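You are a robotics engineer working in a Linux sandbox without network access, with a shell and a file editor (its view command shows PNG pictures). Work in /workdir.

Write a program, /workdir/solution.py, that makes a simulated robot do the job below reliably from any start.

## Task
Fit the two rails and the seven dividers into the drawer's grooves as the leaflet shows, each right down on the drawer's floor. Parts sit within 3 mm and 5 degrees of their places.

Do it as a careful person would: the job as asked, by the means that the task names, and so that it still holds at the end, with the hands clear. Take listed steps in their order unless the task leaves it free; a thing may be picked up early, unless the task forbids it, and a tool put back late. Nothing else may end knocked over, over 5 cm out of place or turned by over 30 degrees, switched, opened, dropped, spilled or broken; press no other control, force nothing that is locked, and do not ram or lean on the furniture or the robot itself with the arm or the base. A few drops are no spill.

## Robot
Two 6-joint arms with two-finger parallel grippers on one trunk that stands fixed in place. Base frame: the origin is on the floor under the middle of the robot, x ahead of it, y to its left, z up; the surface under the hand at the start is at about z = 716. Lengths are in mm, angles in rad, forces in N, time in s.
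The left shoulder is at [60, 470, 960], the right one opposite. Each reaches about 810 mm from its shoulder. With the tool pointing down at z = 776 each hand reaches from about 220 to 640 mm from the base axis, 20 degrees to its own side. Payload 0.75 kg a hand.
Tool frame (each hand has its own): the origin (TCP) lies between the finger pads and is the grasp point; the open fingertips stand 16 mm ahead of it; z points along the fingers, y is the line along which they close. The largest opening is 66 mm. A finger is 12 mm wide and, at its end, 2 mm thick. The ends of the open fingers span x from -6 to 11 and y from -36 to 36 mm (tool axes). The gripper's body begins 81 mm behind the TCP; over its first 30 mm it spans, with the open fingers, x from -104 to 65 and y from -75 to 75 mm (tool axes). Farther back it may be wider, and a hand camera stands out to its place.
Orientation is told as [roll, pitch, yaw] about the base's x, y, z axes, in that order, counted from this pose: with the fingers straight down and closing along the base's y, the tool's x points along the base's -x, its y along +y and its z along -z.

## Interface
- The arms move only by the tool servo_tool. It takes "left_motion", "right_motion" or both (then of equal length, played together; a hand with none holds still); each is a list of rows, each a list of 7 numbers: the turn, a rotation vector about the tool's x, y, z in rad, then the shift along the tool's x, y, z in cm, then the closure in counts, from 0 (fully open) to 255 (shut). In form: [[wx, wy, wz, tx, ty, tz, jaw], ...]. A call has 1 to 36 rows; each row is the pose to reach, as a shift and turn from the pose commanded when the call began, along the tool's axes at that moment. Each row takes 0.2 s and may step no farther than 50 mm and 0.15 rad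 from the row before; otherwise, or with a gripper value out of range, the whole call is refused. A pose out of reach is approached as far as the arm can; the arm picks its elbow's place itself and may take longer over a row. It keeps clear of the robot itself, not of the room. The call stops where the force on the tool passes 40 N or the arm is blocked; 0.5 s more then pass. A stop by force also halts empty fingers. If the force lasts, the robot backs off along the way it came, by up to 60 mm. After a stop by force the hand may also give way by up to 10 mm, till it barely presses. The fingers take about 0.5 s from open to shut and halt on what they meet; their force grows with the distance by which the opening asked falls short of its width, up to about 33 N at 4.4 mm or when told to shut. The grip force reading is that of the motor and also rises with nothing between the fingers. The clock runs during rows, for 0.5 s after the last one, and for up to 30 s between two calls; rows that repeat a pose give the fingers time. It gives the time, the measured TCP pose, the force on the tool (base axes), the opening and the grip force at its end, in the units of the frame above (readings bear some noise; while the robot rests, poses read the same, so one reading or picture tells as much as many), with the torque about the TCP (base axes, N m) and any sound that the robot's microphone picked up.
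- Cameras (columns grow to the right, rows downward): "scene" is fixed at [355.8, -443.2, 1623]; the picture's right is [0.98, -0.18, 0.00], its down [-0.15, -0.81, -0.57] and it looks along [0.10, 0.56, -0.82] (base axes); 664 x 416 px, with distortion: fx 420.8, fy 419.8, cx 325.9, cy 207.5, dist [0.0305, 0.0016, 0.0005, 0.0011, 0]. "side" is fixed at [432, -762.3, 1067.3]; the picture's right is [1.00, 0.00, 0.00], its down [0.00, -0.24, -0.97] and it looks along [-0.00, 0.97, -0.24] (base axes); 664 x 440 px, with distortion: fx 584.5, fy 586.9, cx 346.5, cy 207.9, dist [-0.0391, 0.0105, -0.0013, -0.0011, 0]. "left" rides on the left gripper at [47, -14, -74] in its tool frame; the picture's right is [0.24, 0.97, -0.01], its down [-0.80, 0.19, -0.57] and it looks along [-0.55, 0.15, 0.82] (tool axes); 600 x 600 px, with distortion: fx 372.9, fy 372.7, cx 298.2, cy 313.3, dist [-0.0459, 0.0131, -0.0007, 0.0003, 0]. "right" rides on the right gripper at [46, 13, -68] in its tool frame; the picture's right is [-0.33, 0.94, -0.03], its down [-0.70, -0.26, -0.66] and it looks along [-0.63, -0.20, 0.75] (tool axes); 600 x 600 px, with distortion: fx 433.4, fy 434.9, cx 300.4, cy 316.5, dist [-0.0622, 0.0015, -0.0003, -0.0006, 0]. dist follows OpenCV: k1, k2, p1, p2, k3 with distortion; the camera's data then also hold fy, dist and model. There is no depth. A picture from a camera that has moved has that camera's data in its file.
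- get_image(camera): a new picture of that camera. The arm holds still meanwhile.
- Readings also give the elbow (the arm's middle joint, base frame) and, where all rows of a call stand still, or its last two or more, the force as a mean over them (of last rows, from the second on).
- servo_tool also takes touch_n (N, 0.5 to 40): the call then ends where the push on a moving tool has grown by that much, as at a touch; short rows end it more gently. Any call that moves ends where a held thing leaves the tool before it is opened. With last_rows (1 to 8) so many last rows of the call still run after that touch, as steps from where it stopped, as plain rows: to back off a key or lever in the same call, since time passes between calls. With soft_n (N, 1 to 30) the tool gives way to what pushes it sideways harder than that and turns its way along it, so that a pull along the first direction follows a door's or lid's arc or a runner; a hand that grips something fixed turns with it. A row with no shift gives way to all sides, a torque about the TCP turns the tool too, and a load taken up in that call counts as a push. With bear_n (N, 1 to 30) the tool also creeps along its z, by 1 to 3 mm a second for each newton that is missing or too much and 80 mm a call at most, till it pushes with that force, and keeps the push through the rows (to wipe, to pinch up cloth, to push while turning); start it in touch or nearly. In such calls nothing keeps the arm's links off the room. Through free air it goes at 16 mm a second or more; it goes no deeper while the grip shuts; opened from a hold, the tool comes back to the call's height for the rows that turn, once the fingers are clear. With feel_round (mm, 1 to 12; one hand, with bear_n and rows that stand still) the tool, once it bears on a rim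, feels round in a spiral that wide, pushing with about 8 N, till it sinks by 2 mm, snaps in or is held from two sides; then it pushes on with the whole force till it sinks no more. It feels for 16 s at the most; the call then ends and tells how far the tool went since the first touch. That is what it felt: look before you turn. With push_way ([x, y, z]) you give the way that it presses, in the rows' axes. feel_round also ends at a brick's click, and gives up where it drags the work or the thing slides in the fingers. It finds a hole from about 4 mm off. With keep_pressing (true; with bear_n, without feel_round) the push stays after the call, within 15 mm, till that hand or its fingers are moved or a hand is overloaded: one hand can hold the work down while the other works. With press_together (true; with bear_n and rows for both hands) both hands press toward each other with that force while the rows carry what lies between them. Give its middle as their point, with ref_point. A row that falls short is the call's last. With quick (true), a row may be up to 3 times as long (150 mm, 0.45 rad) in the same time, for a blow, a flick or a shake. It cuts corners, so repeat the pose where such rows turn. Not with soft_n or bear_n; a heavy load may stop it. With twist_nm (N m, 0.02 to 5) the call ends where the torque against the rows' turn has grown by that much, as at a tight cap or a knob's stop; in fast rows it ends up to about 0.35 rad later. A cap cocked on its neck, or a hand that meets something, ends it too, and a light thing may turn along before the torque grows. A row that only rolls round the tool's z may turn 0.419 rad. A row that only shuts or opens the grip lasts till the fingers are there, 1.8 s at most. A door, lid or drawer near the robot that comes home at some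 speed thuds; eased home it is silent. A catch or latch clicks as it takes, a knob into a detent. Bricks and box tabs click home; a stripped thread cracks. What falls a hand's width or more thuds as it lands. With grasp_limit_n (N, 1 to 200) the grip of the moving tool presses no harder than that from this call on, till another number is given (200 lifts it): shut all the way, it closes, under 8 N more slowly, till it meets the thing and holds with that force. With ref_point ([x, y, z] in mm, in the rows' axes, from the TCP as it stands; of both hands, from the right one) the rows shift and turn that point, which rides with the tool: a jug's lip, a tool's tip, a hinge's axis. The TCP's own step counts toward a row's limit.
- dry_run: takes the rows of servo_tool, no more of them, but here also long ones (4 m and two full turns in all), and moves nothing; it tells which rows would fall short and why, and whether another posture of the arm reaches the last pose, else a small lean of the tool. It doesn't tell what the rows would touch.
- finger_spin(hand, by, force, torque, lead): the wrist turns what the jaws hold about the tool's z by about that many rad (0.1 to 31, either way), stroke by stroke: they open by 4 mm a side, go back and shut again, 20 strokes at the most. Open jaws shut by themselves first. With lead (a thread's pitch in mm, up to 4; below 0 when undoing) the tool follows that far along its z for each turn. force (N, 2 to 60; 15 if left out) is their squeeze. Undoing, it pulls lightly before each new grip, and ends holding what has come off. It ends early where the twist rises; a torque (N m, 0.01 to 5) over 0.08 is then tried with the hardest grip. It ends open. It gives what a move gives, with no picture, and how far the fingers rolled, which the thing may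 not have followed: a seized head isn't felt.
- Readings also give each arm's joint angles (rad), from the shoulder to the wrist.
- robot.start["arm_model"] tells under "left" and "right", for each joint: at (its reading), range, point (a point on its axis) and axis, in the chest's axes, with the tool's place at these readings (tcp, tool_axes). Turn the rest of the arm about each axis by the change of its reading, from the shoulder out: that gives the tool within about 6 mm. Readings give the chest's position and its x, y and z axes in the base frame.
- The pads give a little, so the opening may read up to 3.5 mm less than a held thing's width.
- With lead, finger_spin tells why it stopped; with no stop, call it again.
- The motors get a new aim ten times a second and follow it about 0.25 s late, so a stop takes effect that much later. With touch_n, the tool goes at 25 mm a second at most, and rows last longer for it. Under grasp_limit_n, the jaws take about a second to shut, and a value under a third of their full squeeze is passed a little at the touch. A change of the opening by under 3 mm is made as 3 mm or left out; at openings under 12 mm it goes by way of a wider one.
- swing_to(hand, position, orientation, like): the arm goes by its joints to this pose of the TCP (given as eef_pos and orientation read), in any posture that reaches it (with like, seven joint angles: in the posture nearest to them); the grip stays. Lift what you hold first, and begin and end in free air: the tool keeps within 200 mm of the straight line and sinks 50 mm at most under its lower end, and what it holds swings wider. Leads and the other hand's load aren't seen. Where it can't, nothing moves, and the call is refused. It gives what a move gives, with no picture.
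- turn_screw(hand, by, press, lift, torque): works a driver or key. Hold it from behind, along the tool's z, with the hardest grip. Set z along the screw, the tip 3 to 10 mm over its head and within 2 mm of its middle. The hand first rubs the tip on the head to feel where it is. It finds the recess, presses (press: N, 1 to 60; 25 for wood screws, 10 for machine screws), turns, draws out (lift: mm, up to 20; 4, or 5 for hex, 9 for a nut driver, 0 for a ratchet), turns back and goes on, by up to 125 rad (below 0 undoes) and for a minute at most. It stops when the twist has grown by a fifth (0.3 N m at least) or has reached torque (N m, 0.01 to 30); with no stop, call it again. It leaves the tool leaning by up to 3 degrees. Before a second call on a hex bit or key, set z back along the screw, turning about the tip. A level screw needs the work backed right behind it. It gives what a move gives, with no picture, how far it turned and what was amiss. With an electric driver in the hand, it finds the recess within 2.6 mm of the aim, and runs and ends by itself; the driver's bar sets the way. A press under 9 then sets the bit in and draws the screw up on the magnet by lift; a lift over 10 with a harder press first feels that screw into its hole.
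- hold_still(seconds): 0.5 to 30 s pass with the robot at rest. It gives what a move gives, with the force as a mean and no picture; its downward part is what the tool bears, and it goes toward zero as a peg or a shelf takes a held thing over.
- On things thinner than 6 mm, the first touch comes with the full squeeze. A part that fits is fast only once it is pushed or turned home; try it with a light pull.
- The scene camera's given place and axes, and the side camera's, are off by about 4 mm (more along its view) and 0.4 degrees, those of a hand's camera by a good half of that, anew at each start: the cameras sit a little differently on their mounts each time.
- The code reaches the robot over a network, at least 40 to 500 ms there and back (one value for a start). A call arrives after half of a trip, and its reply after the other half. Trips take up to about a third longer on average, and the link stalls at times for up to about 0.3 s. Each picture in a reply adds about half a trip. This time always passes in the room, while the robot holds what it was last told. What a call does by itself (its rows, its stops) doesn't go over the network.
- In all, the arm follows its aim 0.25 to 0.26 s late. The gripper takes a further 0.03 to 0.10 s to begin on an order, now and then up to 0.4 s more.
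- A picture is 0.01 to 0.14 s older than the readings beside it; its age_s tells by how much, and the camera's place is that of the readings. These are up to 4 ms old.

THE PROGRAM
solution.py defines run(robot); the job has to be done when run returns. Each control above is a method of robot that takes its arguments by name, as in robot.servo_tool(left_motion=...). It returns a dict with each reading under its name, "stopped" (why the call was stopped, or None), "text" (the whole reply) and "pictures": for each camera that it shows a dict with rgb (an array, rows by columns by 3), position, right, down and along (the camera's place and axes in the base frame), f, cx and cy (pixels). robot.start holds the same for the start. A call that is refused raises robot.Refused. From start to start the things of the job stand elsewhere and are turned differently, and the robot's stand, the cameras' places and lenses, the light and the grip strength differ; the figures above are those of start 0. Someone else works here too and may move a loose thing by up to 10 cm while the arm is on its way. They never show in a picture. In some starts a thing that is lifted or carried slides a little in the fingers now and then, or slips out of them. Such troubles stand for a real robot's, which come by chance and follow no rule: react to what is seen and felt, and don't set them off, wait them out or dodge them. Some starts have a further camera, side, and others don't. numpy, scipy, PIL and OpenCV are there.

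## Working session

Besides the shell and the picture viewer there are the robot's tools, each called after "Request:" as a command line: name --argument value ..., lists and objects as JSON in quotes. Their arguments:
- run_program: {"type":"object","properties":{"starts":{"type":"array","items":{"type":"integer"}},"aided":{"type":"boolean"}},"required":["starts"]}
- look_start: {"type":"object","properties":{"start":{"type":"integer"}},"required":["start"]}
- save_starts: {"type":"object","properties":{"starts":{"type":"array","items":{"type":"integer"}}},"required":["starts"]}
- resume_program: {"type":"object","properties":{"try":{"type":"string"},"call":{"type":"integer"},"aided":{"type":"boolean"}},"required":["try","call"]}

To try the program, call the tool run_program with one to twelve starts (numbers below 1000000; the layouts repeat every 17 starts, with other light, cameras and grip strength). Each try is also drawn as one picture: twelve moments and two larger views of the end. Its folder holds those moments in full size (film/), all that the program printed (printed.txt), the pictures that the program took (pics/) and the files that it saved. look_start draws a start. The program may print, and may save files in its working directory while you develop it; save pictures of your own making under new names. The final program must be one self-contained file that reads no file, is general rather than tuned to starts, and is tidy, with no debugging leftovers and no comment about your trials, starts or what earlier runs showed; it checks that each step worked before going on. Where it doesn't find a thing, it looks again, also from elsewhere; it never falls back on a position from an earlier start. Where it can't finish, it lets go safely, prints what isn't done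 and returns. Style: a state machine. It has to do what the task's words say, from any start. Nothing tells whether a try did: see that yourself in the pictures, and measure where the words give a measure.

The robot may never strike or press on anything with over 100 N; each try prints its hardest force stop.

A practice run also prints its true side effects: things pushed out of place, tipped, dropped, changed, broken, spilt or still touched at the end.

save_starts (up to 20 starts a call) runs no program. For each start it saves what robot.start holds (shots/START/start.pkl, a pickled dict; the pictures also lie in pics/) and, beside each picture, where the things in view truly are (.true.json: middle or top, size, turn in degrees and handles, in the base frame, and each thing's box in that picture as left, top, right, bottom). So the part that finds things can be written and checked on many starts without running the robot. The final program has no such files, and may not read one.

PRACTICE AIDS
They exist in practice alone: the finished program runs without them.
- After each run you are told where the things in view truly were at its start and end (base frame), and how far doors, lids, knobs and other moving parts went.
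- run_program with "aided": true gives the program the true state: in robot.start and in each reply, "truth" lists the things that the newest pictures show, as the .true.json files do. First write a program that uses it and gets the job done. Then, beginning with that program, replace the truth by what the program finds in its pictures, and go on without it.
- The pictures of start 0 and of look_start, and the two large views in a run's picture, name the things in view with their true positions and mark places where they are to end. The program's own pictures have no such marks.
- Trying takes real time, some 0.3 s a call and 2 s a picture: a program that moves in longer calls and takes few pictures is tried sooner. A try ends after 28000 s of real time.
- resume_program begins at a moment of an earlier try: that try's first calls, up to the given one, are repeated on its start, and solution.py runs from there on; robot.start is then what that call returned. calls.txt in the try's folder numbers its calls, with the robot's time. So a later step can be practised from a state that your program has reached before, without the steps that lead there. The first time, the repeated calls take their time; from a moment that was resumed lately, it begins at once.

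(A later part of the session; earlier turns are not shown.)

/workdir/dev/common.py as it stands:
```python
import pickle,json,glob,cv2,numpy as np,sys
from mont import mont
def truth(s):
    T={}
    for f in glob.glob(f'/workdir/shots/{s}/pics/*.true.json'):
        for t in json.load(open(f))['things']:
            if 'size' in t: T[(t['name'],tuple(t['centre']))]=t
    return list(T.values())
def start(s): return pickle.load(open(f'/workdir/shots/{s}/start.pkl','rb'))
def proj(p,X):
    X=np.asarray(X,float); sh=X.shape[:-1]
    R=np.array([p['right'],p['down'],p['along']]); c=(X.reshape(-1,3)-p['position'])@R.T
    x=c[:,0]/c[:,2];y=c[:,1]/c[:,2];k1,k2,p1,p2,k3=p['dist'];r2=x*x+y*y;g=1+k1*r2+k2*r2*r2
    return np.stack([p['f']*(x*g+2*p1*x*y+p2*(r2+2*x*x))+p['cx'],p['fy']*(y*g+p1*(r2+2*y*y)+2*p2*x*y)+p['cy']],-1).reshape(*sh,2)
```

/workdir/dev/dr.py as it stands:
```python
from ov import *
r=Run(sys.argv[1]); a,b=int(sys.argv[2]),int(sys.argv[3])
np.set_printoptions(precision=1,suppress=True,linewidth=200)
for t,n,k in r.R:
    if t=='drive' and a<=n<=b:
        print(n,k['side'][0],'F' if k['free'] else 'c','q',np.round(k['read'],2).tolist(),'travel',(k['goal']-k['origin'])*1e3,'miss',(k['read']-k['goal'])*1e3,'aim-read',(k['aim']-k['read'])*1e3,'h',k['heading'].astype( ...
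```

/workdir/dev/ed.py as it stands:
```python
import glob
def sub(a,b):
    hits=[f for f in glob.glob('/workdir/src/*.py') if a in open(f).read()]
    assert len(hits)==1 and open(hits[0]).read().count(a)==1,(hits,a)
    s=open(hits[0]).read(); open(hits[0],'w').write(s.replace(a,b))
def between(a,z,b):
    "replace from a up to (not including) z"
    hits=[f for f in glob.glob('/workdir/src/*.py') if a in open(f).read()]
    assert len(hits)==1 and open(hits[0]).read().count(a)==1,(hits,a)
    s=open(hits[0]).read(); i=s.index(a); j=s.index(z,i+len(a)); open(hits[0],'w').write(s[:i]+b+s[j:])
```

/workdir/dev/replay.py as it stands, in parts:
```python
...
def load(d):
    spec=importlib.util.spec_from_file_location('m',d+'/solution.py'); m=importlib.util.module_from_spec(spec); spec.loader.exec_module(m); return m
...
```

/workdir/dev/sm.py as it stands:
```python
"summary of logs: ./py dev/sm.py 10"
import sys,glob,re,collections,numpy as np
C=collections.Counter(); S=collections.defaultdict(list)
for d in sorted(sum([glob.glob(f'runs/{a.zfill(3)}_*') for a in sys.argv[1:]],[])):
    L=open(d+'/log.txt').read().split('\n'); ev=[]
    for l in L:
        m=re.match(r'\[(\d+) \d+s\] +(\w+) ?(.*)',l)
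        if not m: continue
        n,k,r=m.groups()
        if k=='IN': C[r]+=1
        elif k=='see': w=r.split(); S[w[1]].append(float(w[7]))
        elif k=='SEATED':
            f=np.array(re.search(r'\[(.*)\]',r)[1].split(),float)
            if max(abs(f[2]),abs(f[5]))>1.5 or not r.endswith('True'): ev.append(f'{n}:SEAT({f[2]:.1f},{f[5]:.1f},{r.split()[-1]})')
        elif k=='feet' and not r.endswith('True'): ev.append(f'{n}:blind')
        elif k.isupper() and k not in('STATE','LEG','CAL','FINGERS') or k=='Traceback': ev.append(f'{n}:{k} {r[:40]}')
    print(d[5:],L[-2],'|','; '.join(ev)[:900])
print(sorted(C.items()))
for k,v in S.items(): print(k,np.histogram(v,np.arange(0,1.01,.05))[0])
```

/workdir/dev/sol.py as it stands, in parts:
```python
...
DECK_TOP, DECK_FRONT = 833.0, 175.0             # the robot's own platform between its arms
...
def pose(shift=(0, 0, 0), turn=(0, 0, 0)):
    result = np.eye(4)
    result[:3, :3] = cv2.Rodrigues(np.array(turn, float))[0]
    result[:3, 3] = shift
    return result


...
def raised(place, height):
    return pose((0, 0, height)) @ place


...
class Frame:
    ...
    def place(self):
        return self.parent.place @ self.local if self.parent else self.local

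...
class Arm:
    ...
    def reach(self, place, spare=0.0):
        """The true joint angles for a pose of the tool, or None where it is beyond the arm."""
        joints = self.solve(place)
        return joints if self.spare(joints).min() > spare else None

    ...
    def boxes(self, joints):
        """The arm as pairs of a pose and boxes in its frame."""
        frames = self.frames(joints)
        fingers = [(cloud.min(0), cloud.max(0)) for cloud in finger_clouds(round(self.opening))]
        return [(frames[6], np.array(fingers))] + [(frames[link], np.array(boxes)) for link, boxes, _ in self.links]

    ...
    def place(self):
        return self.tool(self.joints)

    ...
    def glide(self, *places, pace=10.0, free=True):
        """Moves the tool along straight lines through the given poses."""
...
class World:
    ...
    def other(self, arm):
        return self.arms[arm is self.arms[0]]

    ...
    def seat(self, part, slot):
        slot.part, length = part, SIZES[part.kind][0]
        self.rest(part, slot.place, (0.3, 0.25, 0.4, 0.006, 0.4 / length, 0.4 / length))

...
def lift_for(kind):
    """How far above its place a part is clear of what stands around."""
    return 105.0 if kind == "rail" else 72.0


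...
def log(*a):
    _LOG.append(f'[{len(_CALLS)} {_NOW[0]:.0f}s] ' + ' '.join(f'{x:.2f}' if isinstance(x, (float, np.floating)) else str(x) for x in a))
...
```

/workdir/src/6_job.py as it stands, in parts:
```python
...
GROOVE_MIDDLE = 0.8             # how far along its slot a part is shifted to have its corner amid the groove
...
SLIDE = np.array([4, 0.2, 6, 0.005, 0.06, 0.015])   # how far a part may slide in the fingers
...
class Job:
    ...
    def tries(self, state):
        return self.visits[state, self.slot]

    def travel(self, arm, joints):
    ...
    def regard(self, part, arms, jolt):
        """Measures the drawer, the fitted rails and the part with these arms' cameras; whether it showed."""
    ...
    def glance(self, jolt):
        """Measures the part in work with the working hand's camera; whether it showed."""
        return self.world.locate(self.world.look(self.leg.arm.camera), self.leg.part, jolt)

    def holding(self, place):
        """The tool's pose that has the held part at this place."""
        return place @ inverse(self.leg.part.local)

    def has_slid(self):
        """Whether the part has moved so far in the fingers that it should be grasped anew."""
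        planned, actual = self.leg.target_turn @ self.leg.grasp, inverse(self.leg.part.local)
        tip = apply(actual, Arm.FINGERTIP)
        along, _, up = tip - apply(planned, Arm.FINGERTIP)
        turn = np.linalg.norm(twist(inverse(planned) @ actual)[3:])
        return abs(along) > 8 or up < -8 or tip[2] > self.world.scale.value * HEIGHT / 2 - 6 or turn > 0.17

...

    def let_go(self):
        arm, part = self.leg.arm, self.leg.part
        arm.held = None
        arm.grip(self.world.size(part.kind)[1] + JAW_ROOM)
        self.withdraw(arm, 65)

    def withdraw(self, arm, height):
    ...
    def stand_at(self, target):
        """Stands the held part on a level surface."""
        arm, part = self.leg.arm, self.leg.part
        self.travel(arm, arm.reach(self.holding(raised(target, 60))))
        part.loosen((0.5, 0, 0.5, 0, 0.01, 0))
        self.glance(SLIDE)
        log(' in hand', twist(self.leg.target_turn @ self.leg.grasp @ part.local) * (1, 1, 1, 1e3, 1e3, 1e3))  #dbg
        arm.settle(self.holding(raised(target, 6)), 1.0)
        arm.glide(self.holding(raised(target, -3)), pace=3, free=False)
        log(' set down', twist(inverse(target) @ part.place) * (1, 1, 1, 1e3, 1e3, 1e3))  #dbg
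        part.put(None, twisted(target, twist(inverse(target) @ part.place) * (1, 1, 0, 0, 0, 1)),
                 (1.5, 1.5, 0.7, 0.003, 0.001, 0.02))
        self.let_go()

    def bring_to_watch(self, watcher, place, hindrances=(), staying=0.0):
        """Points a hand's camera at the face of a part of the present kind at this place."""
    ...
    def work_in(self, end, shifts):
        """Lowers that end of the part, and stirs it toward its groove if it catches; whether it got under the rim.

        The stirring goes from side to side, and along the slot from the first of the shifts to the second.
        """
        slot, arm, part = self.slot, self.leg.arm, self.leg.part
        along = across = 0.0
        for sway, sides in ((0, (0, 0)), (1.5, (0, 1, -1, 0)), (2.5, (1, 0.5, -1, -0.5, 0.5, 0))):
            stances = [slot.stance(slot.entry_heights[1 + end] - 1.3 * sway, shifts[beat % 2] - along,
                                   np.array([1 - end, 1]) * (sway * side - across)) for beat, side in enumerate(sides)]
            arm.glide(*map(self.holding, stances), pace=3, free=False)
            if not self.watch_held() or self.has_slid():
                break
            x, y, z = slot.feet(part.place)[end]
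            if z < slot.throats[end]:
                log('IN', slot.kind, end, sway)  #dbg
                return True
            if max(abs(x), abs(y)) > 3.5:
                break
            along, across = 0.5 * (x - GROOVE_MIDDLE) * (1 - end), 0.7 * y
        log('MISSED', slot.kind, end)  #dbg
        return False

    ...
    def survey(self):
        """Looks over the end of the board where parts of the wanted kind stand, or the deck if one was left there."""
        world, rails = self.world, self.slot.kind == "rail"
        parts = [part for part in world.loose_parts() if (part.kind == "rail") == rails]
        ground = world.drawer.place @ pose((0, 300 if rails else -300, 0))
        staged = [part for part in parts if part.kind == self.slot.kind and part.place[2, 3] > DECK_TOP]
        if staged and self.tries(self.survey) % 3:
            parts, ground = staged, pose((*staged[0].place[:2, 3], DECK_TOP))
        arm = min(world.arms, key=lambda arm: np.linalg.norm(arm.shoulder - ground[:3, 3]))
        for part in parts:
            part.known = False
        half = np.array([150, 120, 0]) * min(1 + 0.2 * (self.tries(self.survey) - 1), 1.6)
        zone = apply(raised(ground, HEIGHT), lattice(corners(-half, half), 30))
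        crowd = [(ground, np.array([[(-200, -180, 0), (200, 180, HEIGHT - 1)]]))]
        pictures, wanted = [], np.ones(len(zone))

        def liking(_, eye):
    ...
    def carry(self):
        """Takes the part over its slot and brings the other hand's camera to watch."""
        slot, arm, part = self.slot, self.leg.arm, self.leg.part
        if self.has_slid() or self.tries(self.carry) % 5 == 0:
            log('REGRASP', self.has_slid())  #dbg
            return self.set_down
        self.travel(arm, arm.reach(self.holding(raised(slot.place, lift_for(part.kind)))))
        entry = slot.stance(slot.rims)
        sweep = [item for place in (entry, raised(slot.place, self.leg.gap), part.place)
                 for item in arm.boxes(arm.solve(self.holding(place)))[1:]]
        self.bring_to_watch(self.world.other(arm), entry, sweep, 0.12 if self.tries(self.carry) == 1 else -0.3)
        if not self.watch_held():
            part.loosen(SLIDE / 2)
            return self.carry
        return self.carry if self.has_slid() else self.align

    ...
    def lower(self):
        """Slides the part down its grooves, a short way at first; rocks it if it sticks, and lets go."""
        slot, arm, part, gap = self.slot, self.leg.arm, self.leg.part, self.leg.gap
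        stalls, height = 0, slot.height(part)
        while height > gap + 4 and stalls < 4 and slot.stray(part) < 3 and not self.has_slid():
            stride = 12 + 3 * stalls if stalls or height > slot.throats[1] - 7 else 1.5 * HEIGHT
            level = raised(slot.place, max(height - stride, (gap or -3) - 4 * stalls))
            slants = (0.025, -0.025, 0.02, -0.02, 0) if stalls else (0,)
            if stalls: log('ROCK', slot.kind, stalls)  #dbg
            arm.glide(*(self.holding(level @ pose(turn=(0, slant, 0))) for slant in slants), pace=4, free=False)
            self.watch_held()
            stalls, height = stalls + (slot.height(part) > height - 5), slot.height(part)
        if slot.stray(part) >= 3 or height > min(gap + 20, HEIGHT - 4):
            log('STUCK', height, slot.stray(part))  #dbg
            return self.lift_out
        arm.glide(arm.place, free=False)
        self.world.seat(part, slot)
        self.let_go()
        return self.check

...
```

Request:
run_program --starts '[137,140,141,143,144,148]'

```text
start 137: the program ran to its end; ended at 1538 s after 582 calls; force stops 0; side effects: none; picture: runs/013_start137/film.png
truly, at the start (base frame, mm): grooved rail middle [396.0, 365.0, 752.0], turned 27.0 degrees; grooved rail middle [376.0, 443.0, 752.0], turned -172.0 degrees; long divider middle [376.0, -128.0, 752.0], turned 98.0 degrees; long divider middle [383.0, -180.0, 752.0], turned 98.0 degrees; short divider middle [522.0, -108.0, 752.0], turned 98.0 degrees; short divider middle [513.0, -145.0, 752.0], turned 97.0 degrees; short divider middle [533.0, -193.0, 752.0], turned 91.0 degrees; medium divider middle [388.0, -208.0, 752.0], turned 88.0 degrees; medium divider middle [398.0, -284.0, 752.0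], turned 98.0 degrees; cutlery drawer middle [420.0, 136.0, 776.0], turned -82.0 degrees; drawer job board middle [423.0, 113.0, 727.0], turned -82.0 degrees; drawer leaflet middle [692.0, 152.0, 917.0], turned -82.0 degrees; drawer leaflet riser middle [693.0, 152.0, 749.0], turned -82.0 degrees; work light switch middle [225.0, -608.0, 1061.0], turned to 25.0 degrees (shut -25.0, open 25.0)
truly, at the end (base frame, mm): grooved rail middle [463.0, 119.0, 762.0], turned -82.0 degrees; grooved rail middle [399.0, 110.0, 762.0], turned 98.0 degrees; long divider middle [343.0, 150.0, 762.0], turned -82.0 degrees; long divider middle [363.0, 9.0, 762.0], turned -82.0 degrees; short divider middle [445.0, 20.0, 762.0], turned 98.0 degrees; short divider middle [431.0, 114.0, 762.0], turned 98.0 degrees; short divider middle [418.0, 208.0, 762.0], turned -82.0 degrees; medium divider middle [497.0, 172.0, 762.0], turned -82.0 degrees; medium divider middle [512.0, 78.0, 762.0], turned -82.0 degrees; work light switch middle [225.0, -608.0, 1061.0], turned to 25.0 degrees (shut -25.0, open 25.0); cutlery drawer middle [420.0, 136.0, 776.0], turned -82.0 degrees; drawer job board middle [423.0, 113.0, 727.0], turned -82.0 degrees; work light middle [237.0, -591.0, 883.0], turned -36.0 degrees; work light battery release button middle [104.0, -678.0, 1029.0], slid to -0.0 (shut 0.0, open 3.0); work light battery middle [158.0, -705.0, 1029.0], turned -36.0 degrees
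truly, parts that move: work light switch turns from -25 (shut) to 25 (open) degrees: 25 at the start, 25 to 25 on the way, 25 at the end; work light battery release button slides from 0 (shut) to 3 (open) mm: -0 at the start, -0 to -0 on the way, -0 at the end
the rail part slipped out of the left hand
the short part slipped out of the right hand
the short part slipped out of the left hand
All parts are fitted.

start 140: the program ran to its end; ended at 1490 s after 613 calls; force stops 0; side effects: none; picture: runs/013_start140/film.png
truly, at the start (base frame, mm): grooved rail middle [472.0, 245.0, 766.0], turned 158.0 degrees; grooved rail middle [495.0, 306.0, 766.0], turned 172.0 degrees; long divider middle [325.0, -265.0, 766.0], turned 82.0 degrees; long divider middle [323.0, -297.0, 766.0], turned 82.0 degrees; short divider middle [478.0, -266.0, 766.0], turned 82.0 degrees; short divider middle [470.0, -318.0, 766.0], turned 82.0 degrees; short divider middle [462.0, -370.0, 766.0], turned 82.0 degrees; medium divider middle [316.0, -349.0, 766.0], turned 82.0 degrees; medium divider middle [315.0, -384.0, 766.0], turned 86.0 degrees; cutlery drawer middle [449.0, -3.0, 790.0], turned -98.0 degrees; drawer job board middle [446.0, -25.0, 741.0], turned -98.0 degrees; drawer leaflet middle [714.0, -65.0, 931.0], turned -98.0 degrees; work light switch middle [51.0, -660.0, 1075.0], turned to 25.0 degrees (shut -25.0, open 25.0); drawer leaflet riser middle [716.0, -65.0, 763.0], turned -98.0 degrees
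truly, at the end (base frame, mm): grooved rail middle [423.0, -21.0, 776.0], turned -98.0 degrees; grooved rail middle [487.0, -31.0, 776.0], turned 82.0 degrees; long divider middle [380.0, 34.0, 776.0], turned -98.0 degrees; long divider middle [359.0, -108.0, 776.0], turned 82.0 degrees; short divider middle [469.0, 69.0, 776.0], turned -99.0 degrees; short divider middle [441.0, -120.0, 776.0], turned 80.0 degrees; short divider middle [455.0, -26.0, 776.0], turned -99.0 degrees; medium divider middle [536.0, 10.0, 776.0], turned -98.0 degrees; medium divider middle [522.0, -84.0, 776.0], turned -98.0 degrees; work light switch middle [51.0, -660.0, 1075.0], turned to 25.0 degrees (shut -25.0, open 25.0); drawer job board middle [446.0, -25.0, 741.0], turned -98.0 degrees; cutlery drawer middle [450.0, -2.0, 790.0], turned -98.0 degrees
truly, parts that move: work light switch turns from -25 (shut) to 25 (open) degrees: 25 at the start, 25 to 25 on the way, 25 at the end
the rail part slipped out of the left hand
the rail part slipped out of the left hand
the right arm does not reach
the right arm does not reach
the right arm does not reach
the long part slipped out of the right hand
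the short part slipped out of the left hand
All parts are fitted.

start 141: the program ran to its end; ended at 1372 s after 563 calls; force stops 0; side effects: none; picture: runs/013_start141/film.png
truly, at the start (base frame, mm): grooved rail middle [499.0, 299.0, 759.0], turned -19.0 degrees; grooved rail middle [517.0, 362.0, 759.0], turned 176.0 degrees; long divider middle [398.0, -246.0, 759.0], turned 76.0 degrees; long divider middle [388.0, -278.0, 759.0], turned 86.0 degrees; short divider middle [545.0, -234.0, 759.0], turned 86.0 degrees; short divider middle [542.0, -289.0, 759.0], turned 86.0 degrees; short divider middle [534.0, -364.0, 759.0], turned 74.0 degrees; medium divider middle [384.0, -333.0, 759.0], turned 86.0 degrees; medium divider middle [366.0, -405.0, 759.0], turned 85.0 degrees; cutlery drawer middle [494.0, 37.0, 784.0], turned -94.0 degrees; drawer job board middle [493.0, 14.0, 733.0], turned -94.0 degrees; work light switch middle [148.0, -650.0, 1066.0], turned to 25.0 degrees (shut -25.0, open 25.0); drawer leaflet middle [764.0, -5.0, 922.0], turned -94.0 degrees
truly, at the end (base frame, mm): grooved rail middle [469.0, 16.0, 769.0], turned 86.0 degrees; grooved rail middle [536.0, 11.0, 769.0], turned -94.0 degrees; long divider middle [419.0, 69.0, 769.0], turned 86.0 degrees; long divider middle [409.0, -80.0, 769.0], turned 86.0 degrees; short divider middle [502.0, 13.0, 769.0], turned 86.0 degrees; short divider middle [509.0, 113.0, 769.0], turned -94.0 degrees; short divider middle [495.0, -86.0, 769.0], turned 85.0 degrees; medium divider middle [584.0, 57.0, 769.0], turned -94.0 degrees; medium divider middle [577.0, -42.0, 769.0], turned 86.0 degrees; work light switch middle [148.0, -650.0, 1066.0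], turned to 25.0 degrees (shut -25.0, open 25.0); cutlery drawer middle [495.0, 37.0, 784.0], turned -94.0 degrees; work light middle [164.0, -636.0, 888.0], turned -48.0 degrees
truly, parts that move: work light switch turns from -25 (shut) to 25 (open) degrees: 25 at the start, 25 to 25 on the way, 25 at the end
the rail part slipped out of the left hand
the short part slipped out of the left hand
the medium part slipped out of the right hand
All parts are fitted.

start 143: the program ran to its end; ended at 1174 s after 513 calls; force stops 0; side effects: none; picture: runs/013_start143/film.png
truly, at the start (base frame, mm): grooved rail middle [518.0, 206.0, 768.0], turned 166.0 degrees; grooved rail middle [526.0, 278.0, 768.0], turned 155.0 degrees; long divider middle [299.0, -273.0, 768.0], turned 62.0 degrees; long divider middle [308.0, -308.0, 768.0], turned 76.0 degrees; short divider middle [462.0, -313.0, 768.0], turned 79.0 degrees; short divider middle [452.0, -343.0, 768.0], turned 76.0 degrees; short divider middle [445.0, -380.0, 768.0], turned 75.0 degrees; medium divider middle [306.0, -340.0, 768.0], turned 69.0 degrees; medium divider middle [279.0, -382.0, 768.0], turned 88.0 degrees; cutlery drawer middle [461.0, -27.0, 792.0], turned -104.0 degrees; drawer job board middle [455.0, -49.0, 743.0], turned -104.0 degrees
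truly, at the end (base frame, mm): grooved rail middle [432.0, -44.0, 778.0], turned 76.0 degrees; grooved rail middle [495.0, -59.0, 778.0], turned 76.0 degrees; long divider middle [395.0, 15.0, 778.0], turned 76.0 degrees; long divider middle [361.0, -124.0, 778.0], turned 76.0 degrees; short divider middle [441.0, -144.0, 778.0], turned 77.0 degrees; short divider middle [464.0, -51.0, 778.0], turned -104.0 degrees; short divider middle [487.0, 41.0, 778.0], turned -104.0 degrees; medium divider middle [547.0, -22.0, 778.0], turned -103.0 degrees; medium divider middle [525.0, -115.0, 778.0], turned -103.0 degrees; drawer job board middle [455.0, -49.0, 743.0], turned -104.0 degrees; cutlery drawer middle [461.0, -27.0, 792.0], turned -104.0 degrees
the rail part slipped out of the left hand
the short part slipped out of the right hand
the short part slipped out of the right hand
All parts are fitted.

start 144: the program ran to its end; ended at 1111 s after 538 calls; force stops 0; side effects: none; picture: runs/013_start144/film.png
truly, at the start (base frame, mm): grooved rail middle [347.0, 306.0, 759.0], turned -169.0 degrees; grooved rail middle [344.0, 381.0, 759.0], turned -150.0 degrees; long divider middle [363.0, -200.0, 759.0], turned 101.0 degrees; long divider middle [369.0, -229.0, 759.0], turned 88.0 degrees; short divider middle [509.0, -172.0, 759.0], turned 101.0 degrees; short divider middle [513.0, -245.0, 759.0], turned 102.0 degrees; short divider middle [538.0, -292.0, 759.0], turned 109.0 degrees; medium divider middle [383.0, -304.0, 759.0], turned 101.0 degrees; medium divider middle [398.0, -371.0, 759.0], turned 99.0 degrees; cutlery drawer middle [394.0, 68.0, 783.0], turned -79.0 degrees; drawer job board middle [398.0, 46.0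, 734.0], turned -79.0 degrees; drawer leaflet middle [665.0, 99.0, 923.0], turned -79.0 degrees; drawer leaflet riser middle [666.0, 99.0, 755.0], turned -79.0 degrees; work light switch middle [238.0, -685.0, 1067.0], turned to 25.0 degrees (shut -25.0, open 25.0)
truly, at the end (base frame, mm): grooved rail middle [438.0, 55.0, 768.0], turned 101.0 degrees; grooved rail middle [374.0, 42.0, 768.0], turned 101.0 degrees; long divider middle [343.0, -63.0, 768.0], turned 102.0 degrees; long divider middle [315.0, 79.0, 768.0], turned -79.0 degrees; short divider middle [406.0, 48.0, 768.0], turned 101.0 degrees; short divider middle [425.0, -46.0, 768.0], turned 101.0 degrees; short divider middle [388.0, 142.0, 768.0], turned -79.0 degrees; medium divider middle [470.0, 109.0, 768.0], turned 101.0 degrees; medium divider middle [489.0, 16.0, 768.0], turned -79.0 degrees; cutlery drawer middle [394.0, 68.0, 783.0], turned -79.0 degrees; work light switch middle [238.0, -685.0, 1067.0], turned to 25.0 degrees (shut -25.0, open 25.0); drawer job board middle [398.0, 46.0, 734.0], turned -79.0 degrees; work light middle [249.0, -667.0, 889.0], turned -33.0 degrees
truly, parts that move: work light switch turns from -25 (shut) to 25 (open) degrees: 25 at the start, 25 to 25 on the way, 25 at the end
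the rail part slipped out of the left hand
the short part slipped out of the left hand
the medium part slipped out of the right hand
All parts are fitted.

start 148: the program ran to its end; ended at 1399 s after 538 calls; force stops 0; side effects: dv short1 is still touched; dv short2 is still touched; picture: runs/013_start148/film.png
truly, at the start (base frame, mm): grooved rail middle [383.0, 396.0, 764.0], turned -169.0 degrees; grooved rail middle [370.0, 464.0, 764.0], turned -169.0 degrees; long divider middle [395.0, -91.0, 764.0], turned 101.0 degrees; long divider middle [405.0, -140.0, 764.0], turned 101.0 degrees; short divider middle [542.0, -80.0, 764.0], turned 94.0 degrees; short divider middle [552.0, -136.0, 764.0], turned 95.0 degrees; short divider middle [555.0, -164.0, 764.0], turned 101.0 degrees; medium divider middle [404.0, -169.0, 764.0], turned 112.0 degrees; medium divider middle [424.0, -240.0, 764.0], turned 101.0 degrees; cutlery drawer middle [426.0, 168.0, 787.0], turned -79.0 degrees; drawer job board middle [430.0, 146.0, 740.0], turned -79.0 degrees; drawer leaflet middle [691.0, 214.0, 930.0], turned -80.0 degrees; drawer leaflet riser middle [693.0, 214.0, 762.0], turned -80.0 degrees
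truly, at the end (base frame, mm): grooved rail middle [469.0, 154.0, 774.0], turned 101.0 degrees; grooved rail middle [408.0, 142.0, 774.0], turned 101.0 degrees; long divider middle [351.0, 179.0, 774.0], turned -79.0 degrees; long divider middle [377.0, 42.0, 774.0], turned 101.0 degrees; short divider middle [41.0, -15.0, 836.0], turned 178.0 degrees; short divider middle [94.0, -12.0, 839.0], turned 29.0 degrees; short divider middle [422.0, 239.0, 774.0], turned -79.0 degrees; medium divider middle [404.0, -169.0, 764.0], turned 112.0 degrees; medium divider middle [424.0, -240.0, 764.0], turned 101.0 degrees; cutlery drawer middle [426.0, 168.0, 787.0], turned -79.0 degrees; work light middle [277.0, -566.0, 896.0], turned -33.0 degrees; work light battery release button middle [148.0, -659.0, 1042.0], slid to -0.0 (shut 0.0, open 3.0); drawer job board middle [430.0, 146.0, 740.0], turned -79.0 degrees; work light battery middle [203.0, -683.0, 1042.0], turned -33.0 degrees; drawer leaflet middle [691.0, 214.0, 930.0], turned -80.0 degrees
truly, parts that move: work light battery release button slides from 0 (shut) to 3 (open) mm: -0 at the start, -0 to -0 on the way, -0 at the end
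the rail part slipped out of the left hand
Not done: short divider in groove 3, short divider in groove 5, medium divider in groove 2, medium divider in groove 4
```

```bash
cd /workdir && ./py dev/sm.py 13 | head -7; grep -n "INJECT\|STATE\|TAKEN\|LEG\|set down\|UNSEEN\|in hand \[[^]]*\]$" runs/013_start148/log.txt | sed 's/  */ /g' | awk -F'[][ ]' '$2>290' | cut -d: -f2- | cut -c1-150 | head -60
```

```text
013_start137 [582 1538s] real 2354.29 cpu 213.32 | 53:INJECT slip rail; 56:TROUBLE the rail part slipped out of the left ha; 221:LEADOUT long; 265:INJECT slip short; 268:TROUBLE the short part slipped out of the right ; 290:INJECT move deck; 293:UNSEEN at approach; 341:INJECT move board; 343:UNSEEN at approach; 378:INJECT slip short; 381:TROUBLE the short part slipped out of the left h
013_start140 [613 1490s] real 2405.64 cpu 205.60 | 53:INJECT slip rail; 56:TROUBLE the rail part slipped out of the left ha; 66:TEXT servo_tool stopped in row 8 (left hand):; 66:TROUBLE the rail part slipped out of the left ha; 126:MISSED rail 1; 136:MISSED rail 1; 146:MISSED rail 1; 147:TROUBLE the right arm does not reach; 149:TROUBLE the right arm does not reach; 151:TROUBLE the right arm does not reach; 153:REGRASP False; 163:INJECT move deck; 165:UNSEEN at approach; 267:INJECT slip long; 270:TROUBLE the long part slipped out of the right h; 350:INJECT move board; 352:UNSEEN at approach; 389:INJECT slip short; 392:TROUBLE the short part slipped out of the left h
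013_start141 [563 1372s] real 2133.43 cpu 182.59 | 54:INJECT slip rail; 57:TROUBLE the rail part slipped out of the left ha; 80:LEADOUT rail; 263:INJECT slip short; 266:TROUBLE the short part slipped out of the left h; 268:INJECT move deck; 270:UNSEEN at approach; 302:MISSED short 0; 376:INJECT move board; 378:UNSEEN at approach; 434:INJECT slip medium; 437:TROUBLE the medium part slipped out of the right
013_start143 [513 1174s] real 1882.51 cpu 167.04 | 52:INJECT slip rail; 55:TROUBLE the rail part slipped out of the left ha; 235:INJECT slip short; 238:TROUBLE the short part slipped out of the right ; 259:INJECT move deck; 262:UNSEEN at approach; 315:INJECT move board; 317:UNSEEN at approach; 382:INJECT slip short; 385:TROUBLE the short part slipped out of the right 
013_start144 [538 1111s] real 1806.54 cpu 185.98 | 52:INJECT slip rail; 55:TROUBLE the rail part slipped out of the left ha; 162:LEADOUT long; 261:INJECT slip short; 264:TROUBLE the short part slipped out of the left h; 266:INJECT move deck; 268:UNSEEN at approach; 359:INJECT move board; 361:UNSEEN at approach; 393:MISSED short 0; 434:INJECT slip medium; 437:TROUBLE the medium part slipped out of the right
013_start148 [538 1398s] real 2150.28 cpu 255.15 | 53:INJECT slip rail; 56:TROUBLE the rail part slipped out of the left ha; 237:INJECT slip short; 251:INJECT move deck; 255:UNSEEN at approach; 321:INJECT move board; 323:UNSEEN at approach; 335:UNSEEN at approach; 348:UNSEEN at approach; 381:UNSEEN at approach; 393:UNSEEN at approach; 408:UNSEEN at approach; 440:EMPTY ; 477:UNSEEN at approach; 493:UNSEEN before pick
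[('long 0 0', 12), ('long 0 1.50', 2), ('long 1 0', 10), ('long 1 1.50', 2), ('medium 0 0', 10), ('medium 1 0', 4), ('medium 1 1.50', 6), ('rail 0 0', 13), ('rail 0 1.50', 1), ('rail 1 0', 11), ('rail 1 2.50', 1), ('short 0 0', 5), ('short 0 1.50', 10), ('short 0 2.50', 1), ('short 1 0', 14), ('short 1 1.50', 2)]
[294 680s] STATE carry short divider in groove 1
[298 691s] STATE align short divider in groove 1
[302 698s] STATE enter_lead short divider in groove 1
[305 701s] STATE enter_tail short divider in groove 1
[309 707s] STATE lower short divider in groove 1
[319 723s] STATE check short divider in groove 1
[321 723s] STATE plan short divider in groove 1
[321 723s] LEG short divider in groove 3 right 1.58 grasp [ 0. 0. -2.93 0. -0.16 0. ] from [ 551.88 -134.44 764.99] to [ 70. 0. 856.07] gap 0
[321 723s] STATE approach short divider in groove 3
[321 723s] INJECT move board
[323 731s] UNSEEN at approach
[323 731s] STATE survey short divider in groove 3
[333 765s] STATE plan short divider in groove 3
[333 765s] LEG short divider in groove 3 right 1.58 grasp [ 0. 0. -2.93 0. -0.16 0. ] from [ 580.51 -169.8 764.96] to [ 70. 0. 856.07] gap 0
[333 765s] STATE approach short divider in groove 3
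[335 777s] UNSEEN at approach
[335 777s] STATE survey short divider in groove 3
[346 813s] STATE plan short divider in groove 3
[346 813s] LEG short divider in groove 3 right 1.73 grasp [ 7.6 0. -2.93 0. -0.24 0. ] from [ 580.5 -169.78 764.87] to [ 70. 0. 856.07] gap 0
[346 813s] STATE approach short divider in groove 3
[348 823s] UNSEEN at approach
[348 823s] STATE survey short divider in groove 3
[360 855s] cand medium 608.35 0.63 [ 403.95 -168.51 764.81] 0.38 free TAKEN
[360 855s] cand medium 493.35 0.62 [ 423.4 -239.92 764.79] 0.18 free TAKEN
[360 855s] cand short 492.39 0.58 [ 551.72 -134.67 764.95] -3.04 free TAKEN
[360 855s] STATE plan short divider in groove 3
[360 855s] LEG short divider in groove 3 right 1.70 grasp [ 0. 0. -2.93 0. -0.08 0. ] from [ 551.72 -134.67 764.95] to [ 70. 0. 856.07] gap 0
[360 855s] STATE approach short divider in groove 3
[362 866s] STATE pick short divider in groove 3
[370 882s] STATE set_down short divider in groove 3
[372 888s] in hand [ 3.42 -0.03 3.58 -1.55 -10. -0.33]
[374 893s] set down [ 2.13 0.78 4.6 5.16 -10.49 0.47]
[378 900s] STATE plan short divider in groove 3
[378 900s] LEG short divider in groove 3 left 0.16 grasp [ 7.6 0. -2.93 0. -0.08 0. ] from [ 70.45 2.22 856.07] to slot gap 0
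[378 900s] STATE approach short divider in groove 3
[381 911s] UNSEEN at approach
[381 911s] STATE survey short divider in groove 3
[391 938s] cand short 147.25 0.37 [180.62 -31.71 856.08] 1.67 free TAKEN
[391 938s] STATE plan short divider in groove 3
[391 938s] LEG short divider in groove 3 left 0.08 grasp [ 0. 0. -2.92 0. -0. 0. ] from [180.62 -31.71 856.08] to slot gap 0
[391 938s] STATE approach short divider in groove 3
[393 943s] UNSEEN at approach
[393 943s] STATE survey short divider in groove 3
[405 978s] cand short 214.87 0.42 [358.46 26.9 856.07] 1.76 free TAKEN
[405 978s] STATE plan short divider in groove 3
[405 978s] LEG short divider in groove 3 left 0.06 grasp [ 0. 0. -2.93 0. -0.08 0. ] from [358.46 26.9 856.07] to slot gap 0
[405 978s] STATE approach short divider in groove 3
[408 990s] UNSEEN at approach
[408 990s] STATE survey short divider in groove 3
[419 1019s] cand medium 472.99 0.57 [ 403.63 -168.13 764.93] 0.37 free TAKEN
[419 1019s] cand medium 369.20 0.57 [ 422.75 -239.01 764.91] 0.19 free TAKEN
[419 1019s] STATE plan short divider in groove 3
[419 1019s] STATE survey short divider in groove 3
[431 1058s] cand short 172.31 0.38 [555.7 71.82 856.07] 1.74 free TAKEN
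[431 1058s] STATE plan short divider in groove 3
[431 1058s] LEG short divider in groove 3 left 0.78 grasp [-7.6 0. 3.07 0. 0.48 0. ] from [555.7 71.82 856.07] to slot gap 0
[431 1058s] STATE approach short divider in groove 3
[434 1069s] STATE pick short divider in groove 3
[443 1086s] STATE survey short divider in groove 3
[454 1124s] STATE plan short divider in groove 3
```

```bash
cd /workdir && ./lg 13 148 232 294 | grep -v "feet" | cut -c1-150 | head -40;  ./lg 13 148 362 381 all | cut -c1-150; grep -h "set down" runs/01[123]*/log.txt | sed 's/.*set down *\[ *//; s/\]//' | awk '{printf "%.0f\n", $3}' | sort -n | uniq -c | tr '\n' ' '; rm -f view/a.png; ./py dev/ov.py 013_148 372:s 378 381 ;  ./py dev/dr.py 013_148 371 377 | cut -c1-260
```

```text
[236 520s] grasp miss [-0.96 -0.25 -2.99 -2.33 -2.99 3.68]
[237 521s] width 4.80
[237 521s] INJECT slip short
[241 529s] STATE set_down short divider in groove 1
[243 535s] in hand [-0.17 0. -2.83 0. 2.93 0. ]
[247 545s] set down [ 4.42 -2.75 7.32 -11.11 -25.15 -1.43]
[251 551s] STATE plan short divider in groove 1
[251 551s] LEG short divider in groove 1 left 0.03 grasp [ 0. 0. -2.95 0. -0. 0. ] from [ 70.04 5.21 856.05] to slot gap 0
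[251 551s] STATE approach short divider in groove 1
[251 551s] INJECT move deck
[255 568s] UNSEEN at approach
[255 568s] STATE survey short divider in groove 1
[268 612s] STATE plan short divider in groove 1
[268 612s] LEG short divider in groove 1 right 1.84 grasp [-7.6 0. -2.94 0. -0.16 0. ] from [ 554.41 -163.09 764.99] to [ 70. 0. 856.06] gap 0
[268 612s] STATE approach short divider in groove 1
[270 624s] STATE pick short divider in groove 1
[274 632s] grasp miss [ 1.02 0.23 0.24 1.34 5.56 -2.23]
[275 634s] width 4.80
[276 637s] STATE set_down short divider in groove 1
[278 643s] in hand [ 1.27 0.04 1.01 0.2 -9.23 -0.02]
[281 651s] set down [ 0.09 0.71 0.66 3.47 -2.5 -3.79]
[285 657s] STATE plan short divider in groove 1
[285 657s] LEG short divider in groove 1 left 0.12 grasp [-7.6 0. -2.94 0. 0.16 0. ] from [ 69.56 -0.92 856.12] to slot gap 0
[285 657s] STATE approach short divider in groove 1
[288 668s] STATE pick short divider in groove 1
[292 676s] grasp miss [-0.33 -0.33 -0.78 4.22 1.29 -3.33]
[293 677s] width 4.80
[294 680s] STATE carry short divider in groove 1
[362 866s] see right short n 443 sup 0.50 merit 0.50 [ 0.25 0.48 0.48 0.56 1.24 -0.91]
[362 866s] STATE pick short divider in groove 3
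[367 874s] see right short n 465 sup 0.52 merit 0.51 [ 0.09 0.03 -0.05 0.56 2.25 0.19]
[368 878s] grasp miss [ 3.27 -1.17 2.76 8.14 10.73 -3.01]
[369 879s] width 4.80
[370 882s] STATE set_down short divider in groove 3
[372 888s] see right short n 191 sup 0.39 merit 0.37 [ 1.5 -0.04 0.47 -1.72 -6.46 -0.38]
[372 888s] in hand [ 3.42 -0.03 3.58 -1.55 -10. -0.33]
[374 893s] set down [ 2.13 0.78 4.6 5.16 -10.49 0.47]
[378 900s] see right short n 454 sup 0.11 merit 0.10 [-0.05 1.72 0.01 0.49 -0.02 0.4 ]
[378 900s] STATE plan short divider in groove 3
[378 900s] LEG short divider in groove 3 left 0.16 grasp [ 7.6 0. -2.93 0. -0.08 0. ] from [ 70.45 2.22 856.07] to slot gap 0
[378 900s] STATE approach short divider in groove 3
[381 911s] see left short n 433 sup 0.21 merit 0.19 [ 0.71 1.43 -0.1 0.29 -0.18 59.53]
[381 911s] UNSEEN at approach
[381 911s] STATE survey short divider in groove 3
[381 911s] viewpoint left 1.19 0.69 [-1.75 -1.67 1.87 -0.12 0.74 -1.47] doubt 1.01
      3 -2      11 -1       7 -0       9 0      17 1      26 2      13 3      11 4       2 5       1 6       1 7 371 r F q [1.58, -0.97, 1.27, -0.07, 1.21, 0.61] travel [ 955.  -587.7  779.2   -1.9 -191.2   43.3] miss [-0.2  3.3 -6.8 -3.3  2.2  9.5] aim-read [  5.9 -33.5   2.9  -0.3  -4.6  -2.5] h [ 1 -1  1 -1 -1  1] err [0.7 1.4 0.5]
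373 r F q [1.58, -0.91, 1.36, -0.07, 1.07, 0.61] travel [  -2.9   64.4   91.7    9.3 -149.5   -6.3] miss [ 0.8  0.  -2.2  2.   2.1  1.3] aim-read [-5.9 -6.5  1.7 -0.2 -5.4 -6.9] h [-1  1  1  1 -1 -1] err [-0.7  0.3  0.6]
374 r c q [1.58, -0.91, 1.36, -0.07, 1.05, 0.61] travel [ -0.8  13.5  13.   -2.5 -26.2   0. ] miss [ -0.5 -11.8  -7.7  -0.9   7.8  -1.1] aim-read [ -5.1   5.2   8.2  -1.8 -12.   -1.3] h [-1  1  1 -1 -1  0] err [0.4 2.1 7.6]
376 r F q [1.57, -0.99, 1.26, -0.07, 1.22, 0.6] travel [   0.   -78.7 -104.6    3.6  182.6   -8.3] miss [ 0.3  0.1  4.  -2.4 -2.1  0.9] aim-read [ -0.4 -32.2 -17.2   3.2   0.2  -7. ] h [ 0 -1 -1  1  1 -1] err [ 0.3 -0.7 -1.2]
```

View /workdir/view/a.png

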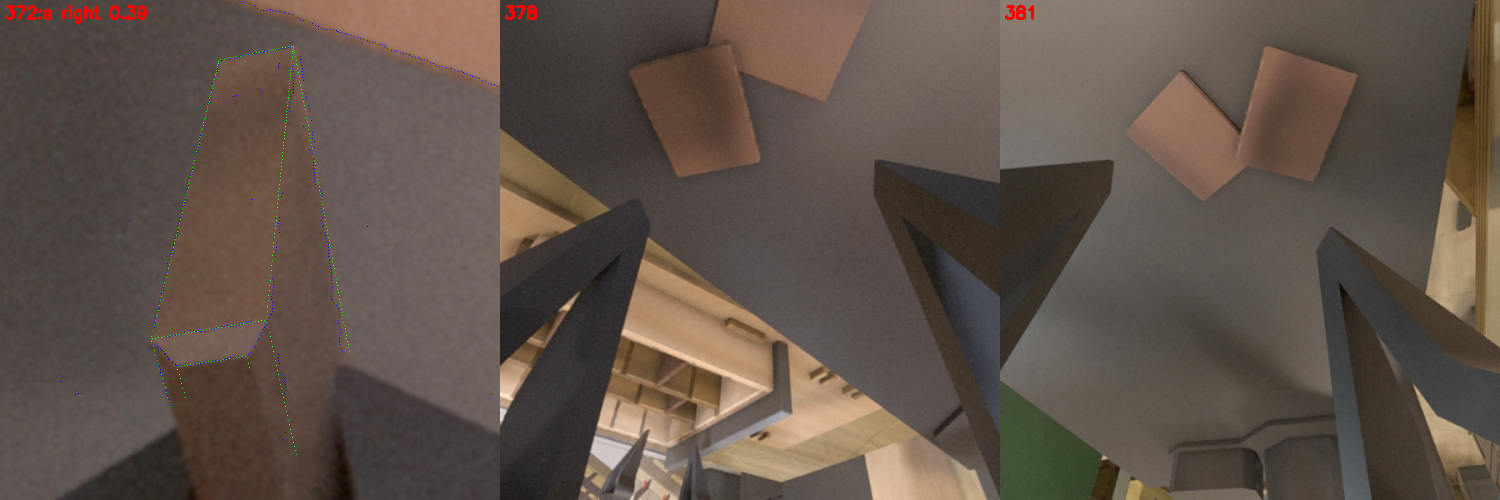

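```bash
cd /workdir && ./lg 13 140 56 170 | grep -v "STATE\|jolt" | cut -c1-165 | head -52; ./py - <<'E'
import pickle
st,C=pickle.load(open(f'runs/013_start140/calls.pkl','rb'))
for n,k,o in C:
    if isinstance(o,dict) and o.get('stopped'): print(o['stopped'], [round(r[5]*10) for r in k['left_motion']], o['left_eef_pos'], prev['left_eef_pos'])
    if isinstance(o,dict) and 'left_eef_pos' in o: prev=o
E
```

```text
[56 161s] TROUBLE the rail part slipped out of the left hand
[58 165s] LEG rail 2 left 1.59 grasp [-18. 0. -2.05 0. -0. 0. ] from [473.43 236.45 764.71] to [ 70. 0. 856.95] gap 0
[64 180s] grasp miss [-0.12 0.5 -0.11 5.17 -4.56 1.89]
[65 181s] width 10.80
[66 184s] TEXT servo_tool stopped in row 8 (left hand): the held thing left the tool; the commanded pose is now the measured one ['stopped in row 8 (left hand): the 
[66 184s] TROUBLE the rail part slipped out of the left hand
[70 191s] LEG rail 2 left 1.67 grasp [-18. 0. -2.05 0. -0.08 0. ] from [498.18 297.3 764.47] to [ 70. 0. 856.95] gap 0
[76 206s] grasp miss [ 0.1 0.79 0.39 -2.56 -3.43 -1.9 ]
[77 207s] width 10.80
[80 218s] in hand [ 0.16 -0.08 0.97 8.26 1.62 -2.29]
[84 228s] set down [-0.29 0.07 0.01 0.42 -1.01 -0.77]
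[88 235s] LEG rail 2 right 0.14 grasp [-18. 0. -2.06 0. -0.08 0. ] from [ 70.56 -0.62 856.82] to slot gap 0
[97 260s] grasp miss [-1.16 0.24 -1.19 -2.05 -3.2 0.31]
[98 262s] width 10.80
[103 276s] feet [ 0.37 2.83 105.73 0.36 2.63 102.82] over rims [48.07 45.16] in hand [-1.5 0.18 -0.95 -9.98 7.08 -1.66] True
[106 281s] feet [-0.96 0.46 54.99 -1.22 -0.43 67.35] over rims [-2.66 9.7 ] in hand [ -1.45 0.18 -0.84 -13.83 4.78 -0.5 ] True
[106 281s] miss [-1.74 0.24 -7.66]
[107 286s] miss [-0.97 -0.19 0.07]
[108 288s] miss [-0.03 -0.82 0.72]
[109 290s] miss [ 0.74 -0.66 2.31]
[113 294s] feet [ 1.28 -0.42 51.69 0.9 0.05 66.5 ] over rims [-5.95 8.86] in hand [ -1.59 0.19 -0.72 -16.2 9.17 -0.14] True
[116 302s] feet [ 1.36 0.43 47.5 0.95 -0.28 62.98] over rims [-10.15 5.33] in hand [-1.62 0.15 -1.19 -6.87 12.15 -4.63] True
[116 302s] IN rail 0 1.50
[117 306s] slid [-0.08 -0.04 46.12 -0.55 -0.34 62.71]
[120 309s] feet [ 0.62 -0.13 46.51 0.57 -0.26 52.1 ] over rims [-11.14 -5.54] in hand [-1.54 0.12 -1.3 -5.77 12.35 -6.86] True
[123 316s] feet [ 0.49 -0.69 42.73 0.37 -0.29 51.03] over rims [-14.91 -6.61] in hand [ -1.47 0.13 -0.94 -12.56 2.33 -4.43] True
[126 323s] feet [ 1.55 -0.04 39.27 1.24 -0.16 52.7 ] over rims [-18.37 -4.94] in hand [ -1.51 0.16 -0.5 -4.85 -26.6 -5.43] True
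[126 323s] MISSED rail 1
[127 329s] slid [ 0.2 -0.02 45.88 -0.26 0.95 62.17]
[130 332s] feet [ 1.56 -0.76 46.23 1.46 -0.45 54. ] over rims [-11.41 -3.64] in hand [ -1.53 0.14 -0.17 -13.96 -31.26 -4.93] True
[133 338s] feet [ 2.34 -0.41 40.08 1.96 -0.6 54.93] over rims [-17.56 -2.7 ] in hand [ -1.47 0.15 0.19 -18.85 -59.81 -3.34] True
[136 346s] feet [ 2.15 -0.13 40.42 1.84 -0.64 53.85] over rims [-17.21 -3.78] in hand [ -1.41 0.17 0.57 -9.19 -87.51 -6.78] True
[136 346s] MISSED rail 1
[137 352s] slid [-0.86 0.12 47.25 -1.26 -0.13 62.58]
[140 355s] feet [ 0.3 -0.42 46.55 0.22 -0.72 53.46] over rims [-11.08 -4.17] in hand [ -1.58 0.21 1.04 -14.9 -91.51 -7.44] True
[143 362s] feet [ 1.51 -0.02 42.55 1.25 -1.15 54.94] over rims [-15.08 -2.69] in hand [ -1.49 0.23 1.11 -5.53 -113.67 -5.74] True
[146 370s] feet [ 5.95 -0.18 42.13 5.66 0.65 55.19] over rims [-15.49 -2.44] in hand [ -1.37 0.02 1.17 -6.66 -131.66 -11.86] True
[146 370s] MISSED rail 1
[147 377s] TROUBLE the right arm does not reach
[149 381s] TROUBLE the right arm does not reach
[151 386s] TROUBLE the right arm does not reach
[153 390s] REGRASP False
[155 398s] in hand [ -1.38 0.05 -1.17 -5.52 -97.89 -5.09]
[159 408s] set down [ 0.94 0.73 -0.65 2.27 -0.79 0.55]
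[163 414s] LEG rail 2 right 0.23 grasp [30. 0. 3.94 0. 0.08 0. ] from [ 68.88 -129. 855.83] to slot gap 0
[163 414s] INJECT move deck
[165 418s] UNSEEN at approach
stopped in row 8 (left hand): the held thing left the tool; the commanded pose is now the measured one [-10, -25, -40, -55, -70, -85, -100, -109, -113, -116, -117, -117, -118] [454.5, 255.8, 871.5] [453.5, 255.4, 779.5]
```

```bash
cd /workdir && ./py - <<'E'
from ed import *
sub("            along, across = 0.5 * (x - GROOVE_MIDDLE) * (1 - end), 0.7 * y","            along, across = np.clip(2 * x, 0, 3) if end else (x - GROOVE_MIDDLE) / 2, 0.7 * y")
sub("""        if self.has_slid() or self.tries(self.carry) % 5 == 0:
            log('REGRASP', self.has_slid())  #dbg
            return self.set_down
        self.travel(arm, arm.reach(self.holding(raised(slot.place, lift_for(part.kind)))))
""","""        above = arm.reach(self.holding(raised(slot.place, lift_for(part.kind))))
        if above is None or self.has_slid() or self.tries(self.carry) % 5 == 0:
            log('REGRASP', self.has_slid(), above is None)  #dbg
            return self.set_down
        self.travel(arm, above)
""")
sub("""        arm.glide(arm.place, free=False)
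        self.world.seat(part, slot)""","""        self.world.seat(part, slot)""")
sub("""    def let_go(self):
        arm, part = self.leg.arm, self.leg.part
        arm.held = None
""","""    def let_go(self):
        \"\"\"Takes the strain off the arm, so that it does not spring aside, then opens and lifts the hand.\"\"\"
        arm, part = self.leg.arm, self.leg.part
        arm.held = None
        arm.glide(arm.place, free=False)
""")
sub("""        self.glance(SLIDE)
        log(' in hand'""","""        if not self.glance(SLIDE):
            self.bring_to_watch(self.world.other(arm), part.place, arm.boxes(arm.joints)[1:])
            self.regard(part, (self.world.other(arm), arm), 2 * SLIDE)
        log(' in hand'""")
between("        staged = [part for part in parts if part.kind == self.slot.kind","        arm = min(world.arms, key=lambda arm: np.linalg.norm(arm.shoulder - ground","""        staged = [part for part in parts if part.kind == self.slot.kind and part.place[2, 3] > DECK_TOP]
        if staged and self.tries(self.survey) % 2 == self.tries(self.plan) % 2:
            parts, ground = staged, pose((25, staged[0].place[1, 3], DECK_TOP))
""")
E
grep -n "def survey" -A34 src/6_job.py
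```

```text
205:    def survey(self):
206-        """Looks over the end of the board where parts of the wanted kind stand, or the deck if one was left there."""
207-        world, rails = self.world, self.slot.kind == "rail"
208-        parts = [part for part in world.loose_parts() if (part.kind == "rail") == rails]
209-        ground = world.drawer.place @ pose((0, 300 if rails else -300, 0))
210-        staged = [part for part in parts if part.kind == self.slot.kind and part.place[2, 3] > DECK_TOP]
211-        if staged and self.tries(self.survey) % 2 == self.tries(self.plan) % 2:
212-            parts, ground = staged, pose((25, staged[0].place[1, 3], DECK_TOP))
213-        arm = min(world.arms, key=lambda arm: np.linalg.norm(arm.shoulder - ground[:3, 3]))
214-        for part in parts:
215-            part.known = False
216-        half = np.array([150, 120, 0]) * min(1 + 0.2 * (self.tries(self.survey) - 1), 1.6)
217-        zone = apply(raised(ground, HEIGHT), lattice(corners(-half, half), 30))
218-        crowd = [(ground, np.array([[(-200, -180, 0), (200, 180, HEIGHT - 1)]]))]
219-        pictures, wanted = [], np.ones(len(zone))
220-
221-        def liking(_, eye):
222-            apart = min((np.linalg.norm(eye[:3, 3] - picture.place[:3, 3]) for picture in pictures), default=0)
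223-            return 0.6 * unit(eye[:3, 3] - ground[:3, 3])[2] + min(apart, 100) / 300
224-
225-        for _ in range(4 if rails else 5):
226-            joints, shown = self.planner.viewpoint(arm, zone, (200, 310), liking, crowd, wanted)
227-            self.travel(arm, joints)
228-            pictures.append(world.look(arm.camera))
229-            world.locate(pictures[-1], world.drawer)
230-            wanted[shown] *= 0.4
231-        world.find_standing(pictures, parts, ground, 260)
232-        if self.tries(self.survey) > 2:
233-            world.find_standing(pictures, parts, raised(ground, -BOARD[2]), 320)
234-        return self.plan
235-
236-    def approach(self):
237-        """Brings the open hand over the part and finds it there anew."""
238-        arm, part, leg = self.leg.arm, self.leg.part, self.leg
239-        self.travel(arm, arm.reach(raised(part.place @ leg.source_turn @ leg.grasp, lift_for(part.kind))))
```

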